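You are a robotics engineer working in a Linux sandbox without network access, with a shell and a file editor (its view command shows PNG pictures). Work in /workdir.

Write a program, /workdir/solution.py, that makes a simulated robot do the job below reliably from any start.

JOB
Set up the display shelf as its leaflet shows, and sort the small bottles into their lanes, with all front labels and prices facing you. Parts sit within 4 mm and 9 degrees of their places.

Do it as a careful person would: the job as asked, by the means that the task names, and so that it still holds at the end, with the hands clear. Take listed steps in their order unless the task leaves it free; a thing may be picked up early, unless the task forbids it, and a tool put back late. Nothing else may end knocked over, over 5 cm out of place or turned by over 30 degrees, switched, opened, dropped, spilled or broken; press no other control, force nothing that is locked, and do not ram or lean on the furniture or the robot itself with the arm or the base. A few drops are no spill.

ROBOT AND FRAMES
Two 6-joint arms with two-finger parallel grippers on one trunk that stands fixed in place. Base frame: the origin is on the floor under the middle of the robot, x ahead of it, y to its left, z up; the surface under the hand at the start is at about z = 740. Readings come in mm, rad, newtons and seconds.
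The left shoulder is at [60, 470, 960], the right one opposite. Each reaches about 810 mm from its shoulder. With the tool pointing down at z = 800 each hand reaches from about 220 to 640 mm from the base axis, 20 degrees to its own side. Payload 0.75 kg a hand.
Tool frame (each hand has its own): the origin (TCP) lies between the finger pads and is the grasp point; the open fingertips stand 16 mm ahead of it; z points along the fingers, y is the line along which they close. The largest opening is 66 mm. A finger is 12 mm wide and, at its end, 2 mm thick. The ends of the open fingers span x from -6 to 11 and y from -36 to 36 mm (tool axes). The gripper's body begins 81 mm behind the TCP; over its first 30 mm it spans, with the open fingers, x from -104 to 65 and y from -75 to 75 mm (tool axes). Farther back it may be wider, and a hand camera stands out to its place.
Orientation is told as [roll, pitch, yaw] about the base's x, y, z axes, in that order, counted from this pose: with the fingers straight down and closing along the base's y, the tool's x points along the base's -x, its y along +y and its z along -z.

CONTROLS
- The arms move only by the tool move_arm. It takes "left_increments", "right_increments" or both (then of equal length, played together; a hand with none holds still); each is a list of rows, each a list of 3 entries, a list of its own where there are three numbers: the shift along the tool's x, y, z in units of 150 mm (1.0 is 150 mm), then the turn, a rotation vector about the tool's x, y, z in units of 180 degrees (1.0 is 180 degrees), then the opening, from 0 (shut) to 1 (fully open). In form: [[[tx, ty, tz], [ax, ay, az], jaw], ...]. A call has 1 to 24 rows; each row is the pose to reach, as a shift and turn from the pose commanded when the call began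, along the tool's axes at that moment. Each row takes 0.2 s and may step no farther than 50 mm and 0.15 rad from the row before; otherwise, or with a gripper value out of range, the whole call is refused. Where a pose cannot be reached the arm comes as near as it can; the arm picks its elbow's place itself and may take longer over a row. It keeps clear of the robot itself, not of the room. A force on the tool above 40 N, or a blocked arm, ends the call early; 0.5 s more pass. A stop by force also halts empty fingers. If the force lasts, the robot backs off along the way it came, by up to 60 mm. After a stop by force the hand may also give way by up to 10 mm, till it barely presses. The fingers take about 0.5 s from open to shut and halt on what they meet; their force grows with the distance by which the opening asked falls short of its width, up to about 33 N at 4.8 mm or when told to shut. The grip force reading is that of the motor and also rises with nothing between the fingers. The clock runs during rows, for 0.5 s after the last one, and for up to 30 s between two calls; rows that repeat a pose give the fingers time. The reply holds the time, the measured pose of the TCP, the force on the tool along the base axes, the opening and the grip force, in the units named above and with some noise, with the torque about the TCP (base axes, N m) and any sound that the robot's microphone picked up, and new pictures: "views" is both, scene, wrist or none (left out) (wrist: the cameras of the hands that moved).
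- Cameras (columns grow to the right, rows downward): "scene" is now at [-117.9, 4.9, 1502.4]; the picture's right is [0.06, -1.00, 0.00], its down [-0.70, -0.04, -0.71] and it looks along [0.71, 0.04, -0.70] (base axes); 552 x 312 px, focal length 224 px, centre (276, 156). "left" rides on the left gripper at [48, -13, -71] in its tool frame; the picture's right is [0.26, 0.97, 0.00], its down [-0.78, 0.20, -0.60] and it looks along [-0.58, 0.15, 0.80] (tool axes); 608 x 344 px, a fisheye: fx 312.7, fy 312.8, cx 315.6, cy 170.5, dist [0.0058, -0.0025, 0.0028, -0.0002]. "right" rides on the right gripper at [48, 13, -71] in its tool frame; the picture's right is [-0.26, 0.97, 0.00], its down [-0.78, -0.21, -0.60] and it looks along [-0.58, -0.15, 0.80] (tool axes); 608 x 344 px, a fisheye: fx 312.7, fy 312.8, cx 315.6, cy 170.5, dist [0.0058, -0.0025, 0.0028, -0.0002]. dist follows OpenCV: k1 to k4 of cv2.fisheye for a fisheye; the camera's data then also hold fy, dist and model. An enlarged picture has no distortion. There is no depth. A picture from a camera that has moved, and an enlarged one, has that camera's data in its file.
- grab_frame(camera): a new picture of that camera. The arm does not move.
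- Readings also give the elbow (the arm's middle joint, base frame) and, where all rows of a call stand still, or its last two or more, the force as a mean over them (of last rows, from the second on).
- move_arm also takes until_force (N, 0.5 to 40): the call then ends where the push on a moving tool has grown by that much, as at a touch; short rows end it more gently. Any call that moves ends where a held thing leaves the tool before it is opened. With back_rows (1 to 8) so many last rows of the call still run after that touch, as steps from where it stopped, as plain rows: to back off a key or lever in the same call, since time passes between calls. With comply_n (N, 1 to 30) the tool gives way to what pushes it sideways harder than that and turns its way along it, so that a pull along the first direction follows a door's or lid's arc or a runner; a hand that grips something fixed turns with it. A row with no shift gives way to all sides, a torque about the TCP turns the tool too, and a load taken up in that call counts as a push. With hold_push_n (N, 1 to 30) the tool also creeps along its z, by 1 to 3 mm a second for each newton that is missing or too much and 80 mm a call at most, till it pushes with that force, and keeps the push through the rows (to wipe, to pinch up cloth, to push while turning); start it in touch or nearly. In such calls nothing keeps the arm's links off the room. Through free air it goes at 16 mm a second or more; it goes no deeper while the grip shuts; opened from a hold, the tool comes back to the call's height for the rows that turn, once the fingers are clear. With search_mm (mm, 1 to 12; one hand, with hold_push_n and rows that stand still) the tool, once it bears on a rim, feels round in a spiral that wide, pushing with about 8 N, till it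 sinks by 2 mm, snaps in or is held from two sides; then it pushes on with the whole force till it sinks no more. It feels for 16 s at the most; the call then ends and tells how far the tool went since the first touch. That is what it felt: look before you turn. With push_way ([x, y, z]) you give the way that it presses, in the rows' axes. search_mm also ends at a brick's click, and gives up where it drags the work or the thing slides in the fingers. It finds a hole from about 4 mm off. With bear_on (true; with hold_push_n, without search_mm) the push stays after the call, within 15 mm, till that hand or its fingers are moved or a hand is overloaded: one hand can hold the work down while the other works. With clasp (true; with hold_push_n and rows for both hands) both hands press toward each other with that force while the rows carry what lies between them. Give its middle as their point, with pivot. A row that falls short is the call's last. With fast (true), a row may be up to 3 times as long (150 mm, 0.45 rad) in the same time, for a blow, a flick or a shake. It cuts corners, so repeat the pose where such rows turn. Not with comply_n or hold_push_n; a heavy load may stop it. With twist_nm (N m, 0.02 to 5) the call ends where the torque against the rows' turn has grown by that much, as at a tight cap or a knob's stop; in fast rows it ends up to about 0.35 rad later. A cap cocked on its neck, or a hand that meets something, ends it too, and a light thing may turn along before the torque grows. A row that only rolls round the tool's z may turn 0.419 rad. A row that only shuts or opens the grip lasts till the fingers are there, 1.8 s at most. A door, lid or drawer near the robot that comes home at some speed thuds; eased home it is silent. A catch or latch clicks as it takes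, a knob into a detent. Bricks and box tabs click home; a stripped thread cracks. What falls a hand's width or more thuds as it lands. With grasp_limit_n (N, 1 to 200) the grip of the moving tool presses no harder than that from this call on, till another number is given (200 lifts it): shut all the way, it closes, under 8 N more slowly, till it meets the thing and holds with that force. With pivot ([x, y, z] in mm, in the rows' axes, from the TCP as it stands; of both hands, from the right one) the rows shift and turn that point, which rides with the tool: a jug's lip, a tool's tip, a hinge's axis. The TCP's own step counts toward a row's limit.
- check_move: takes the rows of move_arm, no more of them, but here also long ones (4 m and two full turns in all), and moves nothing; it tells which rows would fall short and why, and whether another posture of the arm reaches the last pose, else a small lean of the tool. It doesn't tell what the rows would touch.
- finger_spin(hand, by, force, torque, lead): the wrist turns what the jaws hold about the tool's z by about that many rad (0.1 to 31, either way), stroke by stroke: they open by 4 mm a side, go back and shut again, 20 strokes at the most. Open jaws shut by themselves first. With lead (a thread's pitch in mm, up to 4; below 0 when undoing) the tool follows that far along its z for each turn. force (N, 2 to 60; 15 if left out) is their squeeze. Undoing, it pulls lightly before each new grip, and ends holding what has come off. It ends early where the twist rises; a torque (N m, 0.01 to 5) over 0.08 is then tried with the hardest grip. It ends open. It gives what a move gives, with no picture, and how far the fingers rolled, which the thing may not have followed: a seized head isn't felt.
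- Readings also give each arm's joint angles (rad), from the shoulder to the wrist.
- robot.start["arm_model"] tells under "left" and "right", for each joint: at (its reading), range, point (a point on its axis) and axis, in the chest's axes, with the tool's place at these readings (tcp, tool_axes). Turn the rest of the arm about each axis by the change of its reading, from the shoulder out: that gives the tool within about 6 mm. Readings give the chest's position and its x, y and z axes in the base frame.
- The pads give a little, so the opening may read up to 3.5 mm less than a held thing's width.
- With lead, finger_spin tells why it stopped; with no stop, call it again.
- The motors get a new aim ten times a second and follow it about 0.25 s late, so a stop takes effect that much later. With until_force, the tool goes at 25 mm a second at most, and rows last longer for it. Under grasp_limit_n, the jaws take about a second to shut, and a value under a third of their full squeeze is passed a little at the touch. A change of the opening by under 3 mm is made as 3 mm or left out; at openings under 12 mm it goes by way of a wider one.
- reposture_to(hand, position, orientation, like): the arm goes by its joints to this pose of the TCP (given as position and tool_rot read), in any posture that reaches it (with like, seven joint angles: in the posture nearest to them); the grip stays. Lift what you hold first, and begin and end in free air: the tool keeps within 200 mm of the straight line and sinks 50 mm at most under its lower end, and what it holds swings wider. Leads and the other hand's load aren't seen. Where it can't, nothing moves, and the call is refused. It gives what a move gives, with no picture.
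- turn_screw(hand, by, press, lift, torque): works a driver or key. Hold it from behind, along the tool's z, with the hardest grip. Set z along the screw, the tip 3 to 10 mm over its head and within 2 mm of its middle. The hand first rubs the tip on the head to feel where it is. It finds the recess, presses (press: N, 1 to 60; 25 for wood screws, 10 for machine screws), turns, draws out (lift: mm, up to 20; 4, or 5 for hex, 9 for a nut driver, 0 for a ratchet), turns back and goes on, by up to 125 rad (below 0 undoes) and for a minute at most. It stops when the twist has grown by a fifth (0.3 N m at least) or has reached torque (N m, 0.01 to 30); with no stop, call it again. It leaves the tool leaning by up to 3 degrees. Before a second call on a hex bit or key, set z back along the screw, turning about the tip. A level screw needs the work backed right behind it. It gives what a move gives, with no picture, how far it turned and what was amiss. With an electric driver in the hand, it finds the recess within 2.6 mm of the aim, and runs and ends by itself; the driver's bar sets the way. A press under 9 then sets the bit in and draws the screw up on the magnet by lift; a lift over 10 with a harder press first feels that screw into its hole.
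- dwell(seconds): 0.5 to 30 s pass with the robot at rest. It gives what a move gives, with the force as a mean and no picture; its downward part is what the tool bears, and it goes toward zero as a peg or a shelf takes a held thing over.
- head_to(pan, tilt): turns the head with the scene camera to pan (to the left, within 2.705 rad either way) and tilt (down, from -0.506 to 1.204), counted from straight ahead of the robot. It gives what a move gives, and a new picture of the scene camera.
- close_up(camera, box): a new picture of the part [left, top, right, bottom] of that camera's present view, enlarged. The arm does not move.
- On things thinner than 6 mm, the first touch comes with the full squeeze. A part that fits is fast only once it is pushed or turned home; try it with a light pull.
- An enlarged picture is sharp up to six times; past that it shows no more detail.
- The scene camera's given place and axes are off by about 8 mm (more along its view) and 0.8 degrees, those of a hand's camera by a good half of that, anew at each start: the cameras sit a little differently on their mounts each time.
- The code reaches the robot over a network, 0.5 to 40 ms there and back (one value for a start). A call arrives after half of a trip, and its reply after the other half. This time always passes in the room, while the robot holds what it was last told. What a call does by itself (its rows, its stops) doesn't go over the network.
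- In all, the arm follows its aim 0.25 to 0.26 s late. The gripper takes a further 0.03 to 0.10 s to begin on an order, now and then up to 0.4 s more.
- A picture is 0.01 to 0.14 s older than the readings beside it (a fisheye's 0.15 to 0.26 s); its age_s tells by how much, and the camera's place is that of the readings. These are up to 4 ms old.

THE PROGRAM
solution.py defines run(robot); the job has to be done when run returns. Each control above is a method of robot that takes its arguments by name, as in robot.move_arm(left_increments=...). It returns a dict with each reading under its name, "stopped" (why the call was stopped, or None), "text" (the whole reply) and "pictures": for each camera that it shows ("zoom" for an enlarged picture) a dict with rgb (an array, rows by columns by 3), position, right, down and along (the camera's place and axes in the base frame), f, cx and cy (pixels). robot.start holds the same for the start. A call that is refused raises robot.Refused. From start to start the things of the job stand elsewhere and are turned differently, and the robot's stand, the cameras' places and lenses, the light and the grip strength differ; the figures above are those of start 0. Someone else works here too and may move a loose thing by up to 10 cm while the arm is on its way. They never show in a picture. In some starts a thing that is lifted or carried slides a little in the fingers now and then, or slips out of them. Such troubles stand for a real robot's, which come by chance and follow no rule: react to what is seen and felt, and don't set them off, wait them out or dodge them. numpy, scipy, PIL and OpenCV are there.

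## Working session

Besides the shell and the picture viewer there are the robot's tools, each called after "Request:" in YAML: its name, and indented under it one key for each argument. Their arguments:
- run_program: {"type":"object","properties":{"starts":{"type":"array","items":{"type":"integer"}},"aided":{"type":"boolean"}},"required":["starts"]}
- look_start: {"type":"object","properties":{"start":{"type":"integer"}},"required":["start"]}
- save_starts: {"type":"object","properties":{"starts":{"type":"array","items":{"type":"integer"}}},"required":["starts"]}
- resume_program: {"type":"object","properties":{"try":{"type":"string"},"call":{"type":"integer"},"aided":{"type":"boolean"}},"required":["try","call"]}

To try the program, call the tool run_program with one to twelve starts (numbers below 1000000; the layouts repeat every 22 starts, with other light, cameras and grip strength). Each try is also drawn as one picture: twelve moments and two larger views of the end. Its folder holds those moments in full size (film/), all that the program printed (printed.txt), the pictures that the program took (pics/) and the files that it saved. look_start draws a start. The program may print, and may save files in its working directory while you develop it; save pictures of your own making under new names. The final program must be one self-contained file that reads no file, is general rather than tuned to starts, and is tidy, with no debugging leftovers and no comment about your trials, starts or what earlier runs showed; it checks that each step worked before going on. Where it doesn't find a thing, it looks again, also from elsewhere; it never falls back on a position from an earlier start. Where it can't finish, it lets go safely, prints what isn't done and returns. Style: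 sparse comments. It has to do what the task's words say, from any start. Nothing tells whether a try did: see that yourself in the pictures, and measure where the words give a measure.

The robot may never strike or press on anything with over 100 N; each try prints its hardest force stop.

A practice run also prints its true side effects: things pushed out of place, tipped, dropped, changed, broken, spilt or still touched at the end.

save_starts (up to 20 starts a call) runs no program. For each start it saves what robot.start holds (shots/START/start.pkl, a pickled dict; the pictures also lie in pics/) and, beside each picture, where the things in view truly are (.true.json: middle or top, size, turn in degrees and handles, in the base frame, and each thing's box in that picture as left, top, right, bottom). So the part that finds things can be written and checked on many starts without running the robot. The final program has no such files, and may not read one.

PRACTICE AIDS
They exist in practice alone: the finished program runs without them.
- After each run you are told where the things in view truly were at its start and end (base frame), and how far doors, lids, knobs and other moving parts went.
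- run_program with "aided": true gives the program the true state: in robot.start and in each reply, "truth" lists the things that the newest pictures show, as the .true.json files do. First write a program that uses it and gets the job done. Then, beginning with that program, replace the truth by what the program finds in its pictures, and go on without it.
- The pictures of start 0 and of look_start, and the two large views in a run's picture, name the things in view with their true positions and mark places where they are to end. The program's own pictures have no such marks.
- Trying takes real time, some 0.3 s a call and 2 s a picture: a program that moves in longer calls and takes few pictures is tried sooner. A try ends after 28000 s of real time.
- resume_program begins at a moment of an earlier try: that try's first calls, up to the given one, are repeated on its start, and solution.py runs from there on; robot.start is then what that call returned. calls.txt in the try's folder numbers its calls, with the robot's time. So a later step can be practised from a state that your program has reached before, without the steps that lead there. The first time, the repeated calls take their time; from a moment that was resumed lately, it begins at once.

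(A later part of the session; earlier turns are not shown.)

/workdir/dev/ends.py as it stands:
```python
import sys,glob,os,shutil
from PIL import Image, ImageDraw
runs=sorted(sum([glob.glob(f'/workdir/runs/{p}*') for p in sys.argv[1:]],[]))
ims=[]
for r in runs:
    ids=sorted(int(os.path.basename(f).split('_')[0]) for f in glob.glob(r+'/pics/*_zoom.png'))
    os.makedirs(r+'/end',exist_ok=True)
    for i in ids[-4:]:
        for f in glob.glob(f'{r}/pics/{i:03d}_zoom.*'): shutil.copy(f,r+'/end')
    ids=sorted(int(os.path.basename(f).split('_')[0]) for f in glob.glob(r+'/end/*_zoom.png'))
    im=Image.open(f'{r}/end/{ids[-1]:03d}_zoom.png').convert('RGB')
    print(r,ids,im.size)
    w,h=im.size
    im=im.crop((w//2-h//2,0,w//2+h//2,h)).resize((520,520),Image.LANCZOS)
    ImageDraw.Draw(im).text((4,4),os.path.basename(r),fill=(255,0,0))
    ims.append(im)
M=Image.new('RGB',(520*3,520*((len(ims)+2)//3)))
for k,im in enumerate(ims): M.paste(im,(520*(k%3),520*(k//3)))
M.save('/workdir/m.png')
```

View /workdir/m.png

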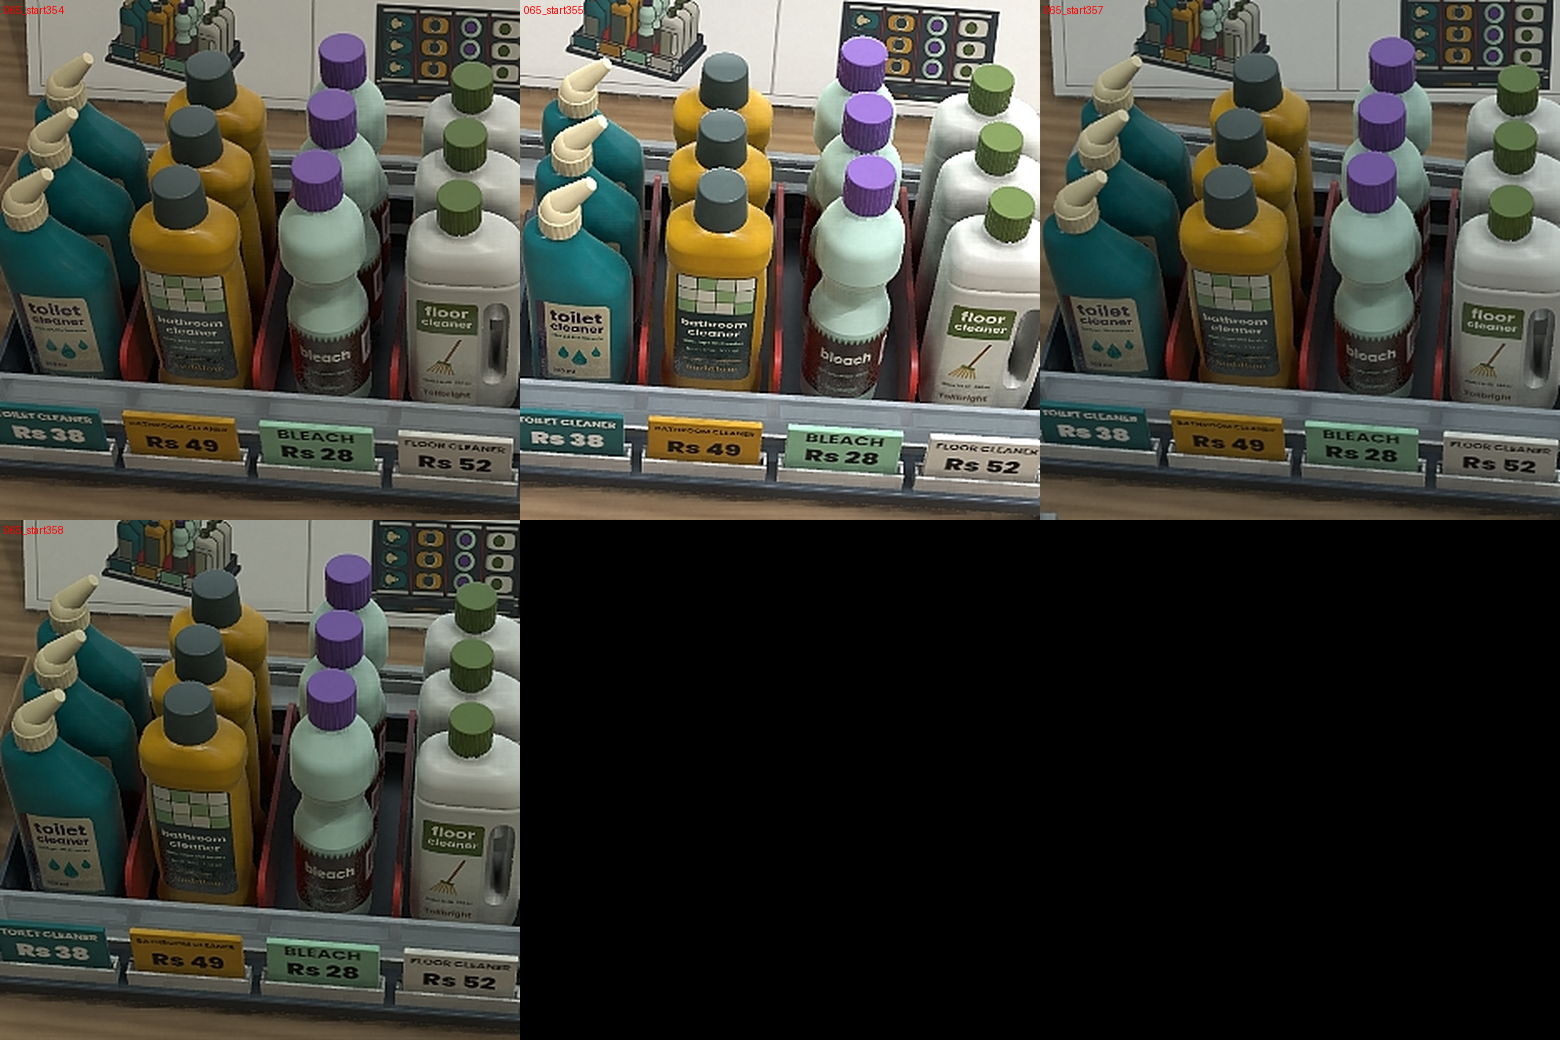

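Request:
run_program:
  starts: [360,362,363,365,366,368,369,371]

```text
start 360: the program ran to its end; ended at 1308 s after 1096 calls; force stops 0; side effects: none; picture: runs/066_start360/film.png
truly, at the start (base frame, mm): lane divider middle [393.0, 337.0, 775.0], turned -87.0 degrees; lane divider middle [427.0, 339.0, 775.0], turned -87.0 degrees; lane divider middle [461.0, 341.0, 775.0], turned -87.0 degrees; front guard middle [633.0, 15.0, 768.0], turned -92.0 degrees; toilet cleaner ticket middle [315.0, -300.0, 771.0], turned -87.0 degrees; bathroom cleaner ticket middle [262.0, -207.0, 771.0], turned -87.0 degrees; bleach ticket middle [267.0, -303.0, 771.0], turned -87.0 degrees; floor cleaner ticket middle [310.0, -205.0, 771.0], turned -87.0 degrees; small bleach bottle middle [544.0, 442.0, 837.0], turned 48.0 degrees; small toilet cleaner bottle middle [541.0, 355.0, 829.0], turned -84.0 degrees; small floor cleaner bottle middle [538.0, 266.0, 829.0], turned 80.0 degrees; small bathroom cleaner bottle middle [622.0, 439.0, 829.0], turned -106.0 degrees; small toilet cleaner bottle middle [619.0, 350.0, 829.0], turned 103.0 degrees; small bleach bottle middle [616.0, 264.0, 837.0], turned -162.0 degrees; small bathroom cleaner bottle middle [539.0, -236.0, 829.0], turned 101.0 degrees; small floor cleaner bottle middle [546.0, -324.0, 829.0], turned -95.0 degrees
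truly, at the end (base frame, mm): lane divider middle [496.0, -63.0, 783.0], turned 0.0 degrees; lane divider middle [494.0, 15.0, 783.0], turned -180.0 degrees; lane divider middle [495.0, 93.0, 783.0], turned 180.0 degrees; front guard middle [408.0, 14.0, 776.0], turned -90.0 degrees; toilet cleaner ticket middle [383.0, 132.0, 779.0], turned -90.0 degrees; bathroom cleaner ticket middle [383.0, 55.0, 779.0], turned -90.0 degrees; bleach ticket middle [383.0, -23.0, 779.0], turned -90.0 degrees; floor cleaner ticket middle [383.0, -102.0, 779.0], turned -90.0 degrees; small bleach bottle middle [447.0, -24.0, 849.0], turned -89.0 degrees; small toilet cleaner bottle middle [542.0, 133.0, 841.0], turned -86.0 degrees; small floor cleaner bottle middle [446.0, -103.0, 842.0], turned -90.0 degrees; small bathroom cleaner bottle middle [541.0, 55.0, 841.0], turned -90.0 degrees; small toilet cleaner bottle middle [494.0, 132.0, 841.0], turned -89.0 degrees; small bleach bottle middle [494.0, -24.0, 849.0], turned -90.0 degrees; small bathroom cleaner bottle middle [447.0, 55.0, 841.0], turned -91.0 degrees; small floor cleaner bottle middle [544.0, -103.0, 842.0], turned -90.0 degrees
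Trouble: the left arm cannot reach its aim.
The display is set up.

start 362: the program ran to its end; ended at 1305 s after 1108 calls; force stops 0; side effects: none; picture: runs/066_start362/film.png
truly, at the start (base frame, mm): lane divider middle [283.0, 365.0, 775.0], turned -71.0 degrees; lane divider middle [315.0, 376.0, 775.0], turned -71.0 degrees; lane divider middle [347.0, 386.0, 775.0], turned -71.0 degrees; front guard middle [638.0, 66.0, 768.0], turned -88.0 degrees; toilet cleaner ticket middle [329.0, -249.0, 771.0], turned -91.0 degrees; bathroom cleaner ticket middle [283.0, -152.0, 771.0], turned -91.0 degrees; bleach ticket middle [281.0, -248.0, 771.0], turned -91.0 degrees; floor cleaner ticket middle [331.0, -153.0, 771.0], turned -91.0 degrees; small bleach bottle middle [518.0, 481.0, 837.0], turned 51.0 degrees; small toilet cleaner bottle middle [519.0, 394.0, 829.0], turned -81.0 degrees; small floor cleaner bottle middle [521.0, 304.0, 829.0], turned 83.0 degrees; small bathroom cleaner bottle middle [596.0, 482.0, 829.0], turned -103.0 degrees; small toilet cleaner bottle middle [598.0, 393.0, 829.0], turned 106.0 degrees; small bleach bottle middle [599.0, 306.0, 837.0], turned -159.0 degrees; small bathroom cleaner bottle middle [539.0, -194.0, 829.0], turned 94.0 degrees; small floor cleaner bottle middle [536.0, -282.0, 829.0], turned -102.0 degrees
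truly, at the end (base frame, mm): lane divider middle [496.0, 143.0, 783.0], turned 180.0 degrees; lane divider middle [495.0, 65.0, 783.0], turned -180.0 degrees; lane divider middle [495.0, -13.0, 783.0], turned 0.0 degrees; front guard middle [408.0, 65.0, 776.0], turned -90.0 degrees; toilet cleaner ticket middle [384.0, 182.0, 779.0], turned -90.0 degrees; bathroom cleaner ticket middle [383.0, 104.0, 779.0], turned -90.0 degrees; bleach ticket middle [384.0, 26.0, 779.0], turned -90.0 degrees; floor cleaner ticket middle [383.0, -52.0, 779.0], turned -90.0 degrees; small bleach bottle middle [494.0, 25.0, 849.0], turned -90.0 degrees; small toilet cleaner bottle middle [542.0, 182.0, 841.0], turned -87.0 degrees; small floor cleaner bottle middle [447.0, -52.0, 842.0], turned -88.0 degrees; small bathroom cleaner bottle middle [540.0, 104.0, 841.0], turned -90.0 degrees; small toilet cleaner bottle middle [493.0, 182.0, 841.0], turned -89.0 degrees; small bleach bottle middle [543.0, 25.0, 849.0], turned -89.0 degrees; small bathroom cleaner bottle middle [448.0, 104.0, 841.0], turned -91.0 degrees; small floor cleaner bottle middle [543.0, -51.0, 842.0], turned -89.0 degrees
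The display is set up.

start 363: the program ran to its end; ended at 1316 s after 1106 calls; force stops 0; side effects: none; picture: runs/066_start363/film.png
truly, at the start (base frame, mm): lane divider middle [322.0, 429.0, 775.0], turned -113.0 degrees; lane divider middle [354.0, 416.0, 775.0], turned -113.0 degrees; lane divider middle [385.0, 403.0, 775.0], turned -113.0 degrees; front guard middle [655.0, 121.0, 768.0], turned -89.0 degrees; toilet cleaner ticket middle [381.0, -244.0, 771.0], turned -74.0 degrees; bathroom cleaner ticket middle [309.0, -165.0, 771.0], turned -74.0 degrees; bleach ticket middle [335.0, -257.0, 771.0], turned -74.0 degrees; floor cleaner ticket middle [355.0, -151.0, 771.0], turned -74.0 degrees; small bleach bottle middle [529.0, 548.0, 837.0], turned 46.0 degrees; small toilet cleaner bottle middle [523.0, 461.0, 829.0], turned -86.0 degrees; small floor cleaner bottle middle [517.0, 372.0, 829.0], turned 78.0 degrees; small bathroom cleaner bottle middle [607.0, 543.0, 829.0], turned -108.0 degrees; small toilet cleaner bottle middle [601.0, 454.0, 829.0], turned 101.0 degrees; small bleach bottle middle [595.0, 367.0, 837.0], turned -164.0 degrees; small bathroom cleaner bottle middle [528.0, -141.0, 829.0], turned 93.0 degrees; small floor cleaner bottle middle [524.0, -229.0, 829.0], turned -103.0 degrees
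truly, at the end (base frame, mm): lane divider middle [496.0, 192.0, 783.0], turned 180.0 degrees; lane divider middle [495.0, 115.0, 783.0], turned 0.0 degrees; lane divider middle [494.0, 37.0, 783.0], turned -180.0 degrees; front guard middle [408.0, 115.0, 776.0], turned -90.0 degrees; toilet cleaner ticket middle [383.0, 232.0, 779.0], turned -90.0 degrees; bathroom cleaner ticket middle [383.0, 153.0, 779.0], turned -90.0 degrees; bleach ticket middle [384.0, 76.0, 779.0], turned -90.0 degrees; floor cleaner ticket middle [383.0, -2.0, 779.0], turned -90.0 degrees; small bleach bottle middle [542.0, 75.0, 849.0], turned -90.0 degrees; small toilet cleaner bottle middle [541.0, 232.0, 841.0], turned -87.0 degrees; small floor cleaner bottle middle [447.0, -3.0, 842.0], turned -91.0 degrees; small bathroom cleaner bottle middle [541.0, 153.0, 841.0], turned -90.0 degrees; small toilet cleaner bottle middle [495.0, 232.0, 841.0], turned -88.0 degrees; small bleach bottle middle [495.0, 75.0, 849.0], turned -90.0 degrees; small bathroom cleaner bottle middle [448.0, 155.0, 841.0], turned -90.0 degrees; small floor cleaner bottle middle [544.0, 0.0, 842.0], turned -90.0 degrees
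The display is set up.

start 365: the program ran to its end; ended at 1419 s after 1167 calls; force stops 0; side effects: none; picture: runs/066_start365/film.png
truly, at the start (base frame, mm): lane divider middle [344.0, 363.0, 775.0], turned -107.0 degrees; lane divider middle [376.0, 353.0, 775.0], turned -107.0 degrees; lane divider middle [409.0, 343.0, 775.0], turned -107.0 degrees; front guard middle [639.0, 67.0, 768.0], turned -91.0 degrees; toilet cleaner ticket middle [405.0, -276.0, 771.0], turned -94.0 degrees; bathroom cleaner ticket middle [364.0, -177.0, 771.0], turned -94.0 degrees; bleach ticket middle [357.0, -273.0, 771.0], turned -94.0 degrees; floor cleaner ticket middle [411.0, -180.0, 771.0], turned -94.0 degrees; small bleach bottle middle [564.0, 493.0, 837.0], turned 47.0 degrees; small toilet cleaner bottle middle [559.0, 406.0, 829.0], turned -85.0 degrees; small floor cleaner bottle middle [553.0, 317.0, 829.0], turned 79.0 degrees; small bathroom cleaner bottle middle [642.0, 488.0, 829.0], turned -107.0 degrees; small toilet cleaner bottle middle [637.0, 399.0, 829.0], turned 102.0 degrees; small bleach bottle middle [631.0, 312.0, 837.0], turned -163.0 degrees; small bathroom cleaner bottle middle [519.0, -194.0, 829.0], turned 95.0 degrees; small floor cleaner bottle middle [517.0, -282.0, 829.0], turned -101.0 degrees
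truly, at the end (base frame, mm): lane divider middle [496.0, -13.0, 783.0], turned 0.0 degrees; lane divider middle [496.0, 143.0, 783.0], turned 0.0 degrees; lane divider middle [496.0, 65.0, 783.0], turned 0.0 degrees; front guard middle [408.0, 64.0, 776.0], turned -90.0 degrees; toilet cleaner ticket middle [383.0, 182.0, 779.0], turned -90.0 degrees; bathroom cleaner ticket middle [383.0, 105.0, 779.0], turned -90.0 degrees; bleach ticket middle [383.0, 27.0, 779.0], turned -90.0 degrees; floor cleaner ticket middle [383.0, -52.0, 779.0], turned -90.0 degrees; small bleach bottle middle [447.0, 27.0, 849.0], turned -90.0 degrees; small toilet cleaner bottle middle [542.0, 182.0, 841.0], turned -87.0 degrees; small floor cleaner bottle middle [446.0, -52.0, 842.0], turned -89.0 degrees; small bathroom cleaner bottle middle [496.0, 104.0, 841.0], turned -90.0 degrees; small toilet cleaner bottle middle [494.0, 182.0, 841.0], turned -89.0 degrees; small bleach bottle middle [495.0, 27.0, 849.0], turned -90.0 degrees; small bathroom cleaner bottle middle [448.0, 103.0, 841.0], turned -91.0 degrees; small floor cleaner bottle middle [543.0, -52.0, 842.0], turned -90.0 degrees
The display is set up.

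start 366: the program ran to its end; ended at 1284 s after 1039 calls; force stops 0; side effects: none; picture: runs/066_start366/film.png
truly, at the start (base frame, mm): lane divider middle [351.0, 356.0, 775.0], turned -81.0 degrees; lane divider middle [384.0, 362.0, 775.0], turned -81.0 degrees; lane divider middle [418.0, 367.0, 775.0], turned -81.0 degrees; front guard middle [640.0, 60.0, 768.0], turned -86.0 degrees; toilet cleaner ticket middle [425.0, -313.0, 771.0], turned -108.0 degrees; bathroom cleaner ticket middle [410.0, -207.0, 771.0], turned -108.0 degrees; bleach ticket middle [379.0, -298.0, 771.0], turned -108.0 degrees; floor cleaner ticket middle [455.0, -222.0, 771.0], turned -108.0 degrees; small bleach bottle middle [523.0, 494.0, 837.0], turned 61.0 degrees; small toilet cleaner bottle middle [540.0, 409.0, 829.0], turned -71.0 degrees; small floor cleaner bottle middle [558.0, 321.0, 829.0], turned 93.0 degrees; small bathroom cleaner bottle middle [599.0, 509.0, 829.0], turned -93.0 degrees; small toilet cleaner bottle middle [617.0, 422.0, 829.0], turned 116.0 degrees; small bleach bottle middle [634.0, 337.0, 837.0], turned -149.0 degrees; small bathroom cleaner bottle middle [555.0, -188.0, 829.0], turned 97.0 degrees; small floor cleaner bottle middle [557.0, -275.0, 829.0], turned -99.0 degrees
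truly, at the end (base frame, mm): lane divider middle [496.0, 143.0, 783.0], turned -180.0 degrees; lane divider middle [494.0, 65.0, 783.0], turned -180.0 degrees; lane divider middle [495.0, -13.0, 783.0], turned 0.0 degrees; front guard middle [408.0, 66.0, 776.0], turned -90.0 degrees; toilet cleaner ticket middle [384.0, 181.0, 779.0], turned -90.0 degrees; bathroom cleaner ticket middle [383.0, 105.0, 779.0], turned -90.0 degrees; bleach ticket middle [384.0, 27.0, 779.0], turned -90.0 degrees; floor cleaner ticket middle [383.0, -52.0, 779.0], turned -90.0 degrees; small bleach bottle middle [542.0, 24.0, 849.0], turned -91.0 degrees; small toilet cleaner bottle middle [541.0, 183.0, 841.0], turned -87.0 degrees; small floor cleaner bottle middle [447.0, -52.0, 842.0], turned -88.0 degrees; small bathroom cleaner bottle middle [541.0, 103.0, 841.0], turned -90.0 degrees; small toilet cleaner bottle middle [492.0, 182.0, 841.0], turned -89.0 degrees; small bleach bottle middle [448.0, 26.0, 849.0], turned -90.0 degrees; small bathroom cleaner bottle middle [447.0, 104.0, 841.0], turned -91.0 degrees; small floor cleaner bottle middle [543.0, -51.0, 842.0], turned -89.0 degrees
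The display is set up.

start 368: the program ran to its end; ended at 1277 s after 1068 calls; force stops 0; side effects: none; picture: runs/066_start368/film.png
truly, at the start (base frame, mm): lane divider middle [358.0, 368.0, 775.0], turned -100.0 degrees; lane divider middle [391.0, 362.0, 775.0], turned -100.0 degrees; lane divider middle [425.0, 356.0, 775.0], turned -100.0 degrees; front guard middle [654.0, 69.0, 768.0], turned -92.0 degrees; toilet cleaner ticket middle [381.0, -299.0, 771.0], turned -110.0 degrees; bathroom cleaner ticket middle [369.0, -192.0, 771.0], turned -110.0 degrees; bleach ticket middle [336.0, -282.0, 771.0], turned -110.0 degrees; floor cleaner ticket middle [414.0, -209.0, 771.0], turned -110.0 degrees; small bleach bottle middle [544.0, 493.0, 837.0], turned 50.0 degrees; small toilet cleaner bottle middle [544.0, 407.0, 829.0], turned -82.0 degrees; small floor cleaner bottle middle [545.0, 317.0, 829.0], turned 82.0 degrees; small bathroom cleaner bottle middle [622.0, 493.0, 829.0], turned -104.0 degrees; small toilet cleaner bottle middle [623.0, 404.0, 829.0], turned 105.0 degrees; small bleach bottle middle [623.0, 317.0, 837.0], turned -160.0 degrees; small bathroom cleaner bottle middle [518.0, -187.0, 829.0], turned 104.0 degrees; small floor cleaner bottle middle [531.0, -274.0, 829.0], turned -92.0 degrees
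truly, at the end (base frame, mm): lane divider middle [496.0, 143.0, 783.0], turned 0.0 degrees; lane divider middle [495.0, 65.0, 783.0], turned 180.0 degrees; lane divider middle [495.0, -13.0, 783.0], turned 0.0 degrees; front guard middle [408.0, 65.0, 776.0], turned -90.0 degrees; toilet cleaner ticket middle [383.0, 181.0, 779.0], turned -90.0 degrees; bathroom cleaner ticket middle [383.0, 105.0, 779.0], turned -90.0 degrees; bleach ticket middle [383.0, 26.0, 779.0], turned -90.0 degrees; floor cleaner ticket middle [383.0, -51.0, 779.0], turned -90.0 degrees; small bleach bottle middle [447.0, 27.0, 849.0], turned -91.0 degrees; small toilet cleaner bottle middle [543.0, 181.0, 841.0], turned -88.0 degrees; small floor cleaner bottle middle [447.0, -51.0, 842.0], turned -89.0 degrees; small bathroom cleaner bottle middle [541.0, 104.0, 841.0], turned -89.0 degrees; small toilet cleaner bottle middle [494.0, 180.0, 841.0], turned -90.0 degrees; small bleach bottle middle [494.0, 25.0, 849.0], turned -91.0 degrees; small bathroom cleaner bottle middle [447.0, 103.0, 841.0], turned -91.0 degrees; small floor cleaner bottle middle [543.0, -51.0, 842.0], turned -89.0 degrees
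The display is set up.

start 369: the program ran to its end; ended at 1523 s after 1277 calls; force stops 0; side effects: none; picture: runs/066_start369/film.png
truly, at the start (base frame, mm): lane divider middle [308.0, 309.0, 775.0], turned -91.0 degrees; lane divider middle [342.0, 309.0, 775.0], turned -91.0 degrees; lane divider middle [376.0, 308.0, 775.0], turned -91.0 degrees; front guard middle [652.0, 22.0, 768.0], turned -87.0 degrees; toilet cleaner ticket middle [410.0, -357.0, 771.0], turned -70.0 degrees; bathroom cleaner ticket middle [332.0, -283.0, 771.0], turned -70.0 degrees; bleach ticket middle [364.0, -374.0, 771.0], turned -70.0 degrees; floor cleaner ticket middle [377.0, -267.0, 771.0], turned -70.0 degrees; small bleach bottle middle [562.0, 457.0, 837.0], turned 44.0 degrees; small toilet cleaner bottle middle [553.0, 370.0, 829.0], turned -88.0 degrees; small floor cleaner bottle middle [545.0, 281.0, 829.0], turned 76.0 degrees; small bathroom cleaner bottle middle [640.0, 449.0, 829.0], turned -110.0 degrees; small toilet cleaner bottle middle [631.0, 360.0, 829.0], turned 99.0 degrees; small bleach bottle middle [622.0, 274.0, 837.0], turned -166.0 degrees; small bathroom cleaner bottle middle [516.0, -222.0, 829.0], turned 96.0 degrees; small floor cleaner bottle middle [516.0, -310.0, 829.0], turned -100.0 degrees
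truly, at the end (base frame, mm): lane divider middle [496.0, 93.0, 783.0], turned 180.0 degrees; lane divider middle [495.0, 15.0, 783.0], turned 0.0 degrees; lane divider middle [495.0, -63.0, 783.0], turned 0.0 degrees; front guard middle [408.0, 15.0, 776.0], turned -90.0 degrees; toilet cleaner ticket middle [383.0, 133.0, 779.0], turned -90.0 degrees; bathroom cleaner ticket middle [383.0, 55.0, 779.0], turned -90.0 degrees; bleach ticket middle [383.0, -24.0, 779.0], turned -90.0 degrees; floor cleaner ticket middle [383.0, -102.0, 779.0], turned -90.0 degrees; small bleach bottle middle [496.0, -24.0, 849.0], turned -90.0 degrees; small toilet cleaner bottle middle [543.0, 132.0, 841.0], turned -87.0 degrees; small floor cleaner bottle middle [447.0, -101.0, 842.0], turned -89.0 degrees; small bathroom cleaner bottle middle [446.0, 53.0, 841.0], turned -90.0 degrees; small toilet cleaner bottle middle [494.0, 131.0, 841.0], turned -89.0 degrees; small bleach bottle middle [446.0, -25.0, 849.0], turned -88.0 degrees; small bathroom cleaner bottle middle [493.0, 54.0, 841.0], turned -90.0 degrees; small floor cleaner bottle middle [542.0, -103.0, 842.0], turned -90.0 degrees
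The display is set up.

start 371: the program ran to its end; ended at 1273 s after 1053 calls; force stops 0; side effects: none; picture: runs/066_start371/film.png
truly, at the start (base frame, mm): lane divider middle [320.0, 366.0, 775.0], turned -103.0 degrees; lane divider middle [353.0, 359.0, 775.0], turned -103.0 degrees; lane divider middle [386.0, 351.0, 775.0], turned -103.0 degrees; front guard middle [644.0, 63.0, 768.0], turned -90.0 degrees; toilet cleaner ticket middle [424.0, -296.0, 771.0], turned -90.0 degrees; bathroom cleaner ticket middle [376.0, -200.0, 771.0], turned -90.0 degrees; bleach ticket middle [376.0, -296.0, 771.0], turned -90.0 degrees; floor cleaner ticket middle [424.0, -200.0, 771.0], turned -90.0 degrees; small bleach bottle middle [523.0, 486.0, 837.0], turned 55.0 degrees; small toilet cleaner bottle middle [530.0, 400.0, 829.0], turned -77.0 degrees; small floor cleaner bottle middle [537.0, 311.0, 829.0], turned 87.0 degrees; small bathroom cleaner bottle middle [601.0, 492.0, 829.0], turned -99.0 degrees; small toilet cleaner bottle middle [608.0, 403.0, 829.0], turned 110.0 degrees; small bleach bottle middle [615.0, 317.0, 837.0], turned -155.0 degrees; small bathroom cleaner bottle middle [516.0, -172.0, 829.0], turned 96.0 degrees; small floor cleaner bottle middle [516.0, -260.0, 829.0], turned -100.0 degrees
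truly, at the end (base frame, mm): lane divider middle [496.0, 143.0, 783.0], turned 0.0 degrees; lane divider middle [496.0, 64.0, 783.0], turned 0.0 degrees; lane divider middle [496.0, -13.0, 783.0], turned -180.0 degrees; front guard middle [408.0, 64.0, 776.0], turned -90.0 degrees; toilet cleaner ticket middle [383.0, 181.0, 779.0], turned -90.0 degrees; bathroom cleaner ticket middle [383.0, 105.0, 779.0], turned -90.0 degrees; bleach ticket middle [383.0, 26.0, 779.0], turned -90.0 degrees; floor cleaner ticket middle [383.0, -51.0, 779.0], turned -90.0 degrees; small bleach bottle middle [542.0, 26.0, 849.0], turned -89.0 degrees; small toilet cleaner bottle middle [543.0, 182.0, 841.0], turned -87.0 degrees; small floor cleaner bottle middle [447.0, -52.0, 842.0], turned -89.0 degrees; small bathroom cleaner bottle middle [541.0, 104.0, 841.0], turned -90.0 degrees; small toilet cleaner bottle middle [495.0, 182.0, 841.0], turned -89.0 degrees; small bleach bottle middle [495.0, 25.0, 849.0], turned -90.0 degrees; small bathroom cleaner bottle middle [448.0, 103.0, 841.0], turned -90.0 degrees; small floor cleaner bottle middle [542.0, -51.0, 842.0], turned -89.0 degrees
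The display is set up.
```

```bash
cd /workdir; for r in runs/066_*; do echo $r $(cat $r/printed.txt); done; python3 dev/ends.py 066 >/dev/null; df -h /workdir | tail -1; cmp solution.py final065.py
```

```text
runs/066_start360 Trouble: the left arm cannot reach its aim. The display is set up.
runs/066_start362 The display is set up.
runs/066_start363 The display is set up.
runs/066_start365 The display is set up.
runs/066_start366 The display is set up.
runs/066_start368 The display is set up.
runs/066_start369 The display is set up.
runs/066_start371 The display is set up.
/dev/vda        252G   25G   57G  31% /
```

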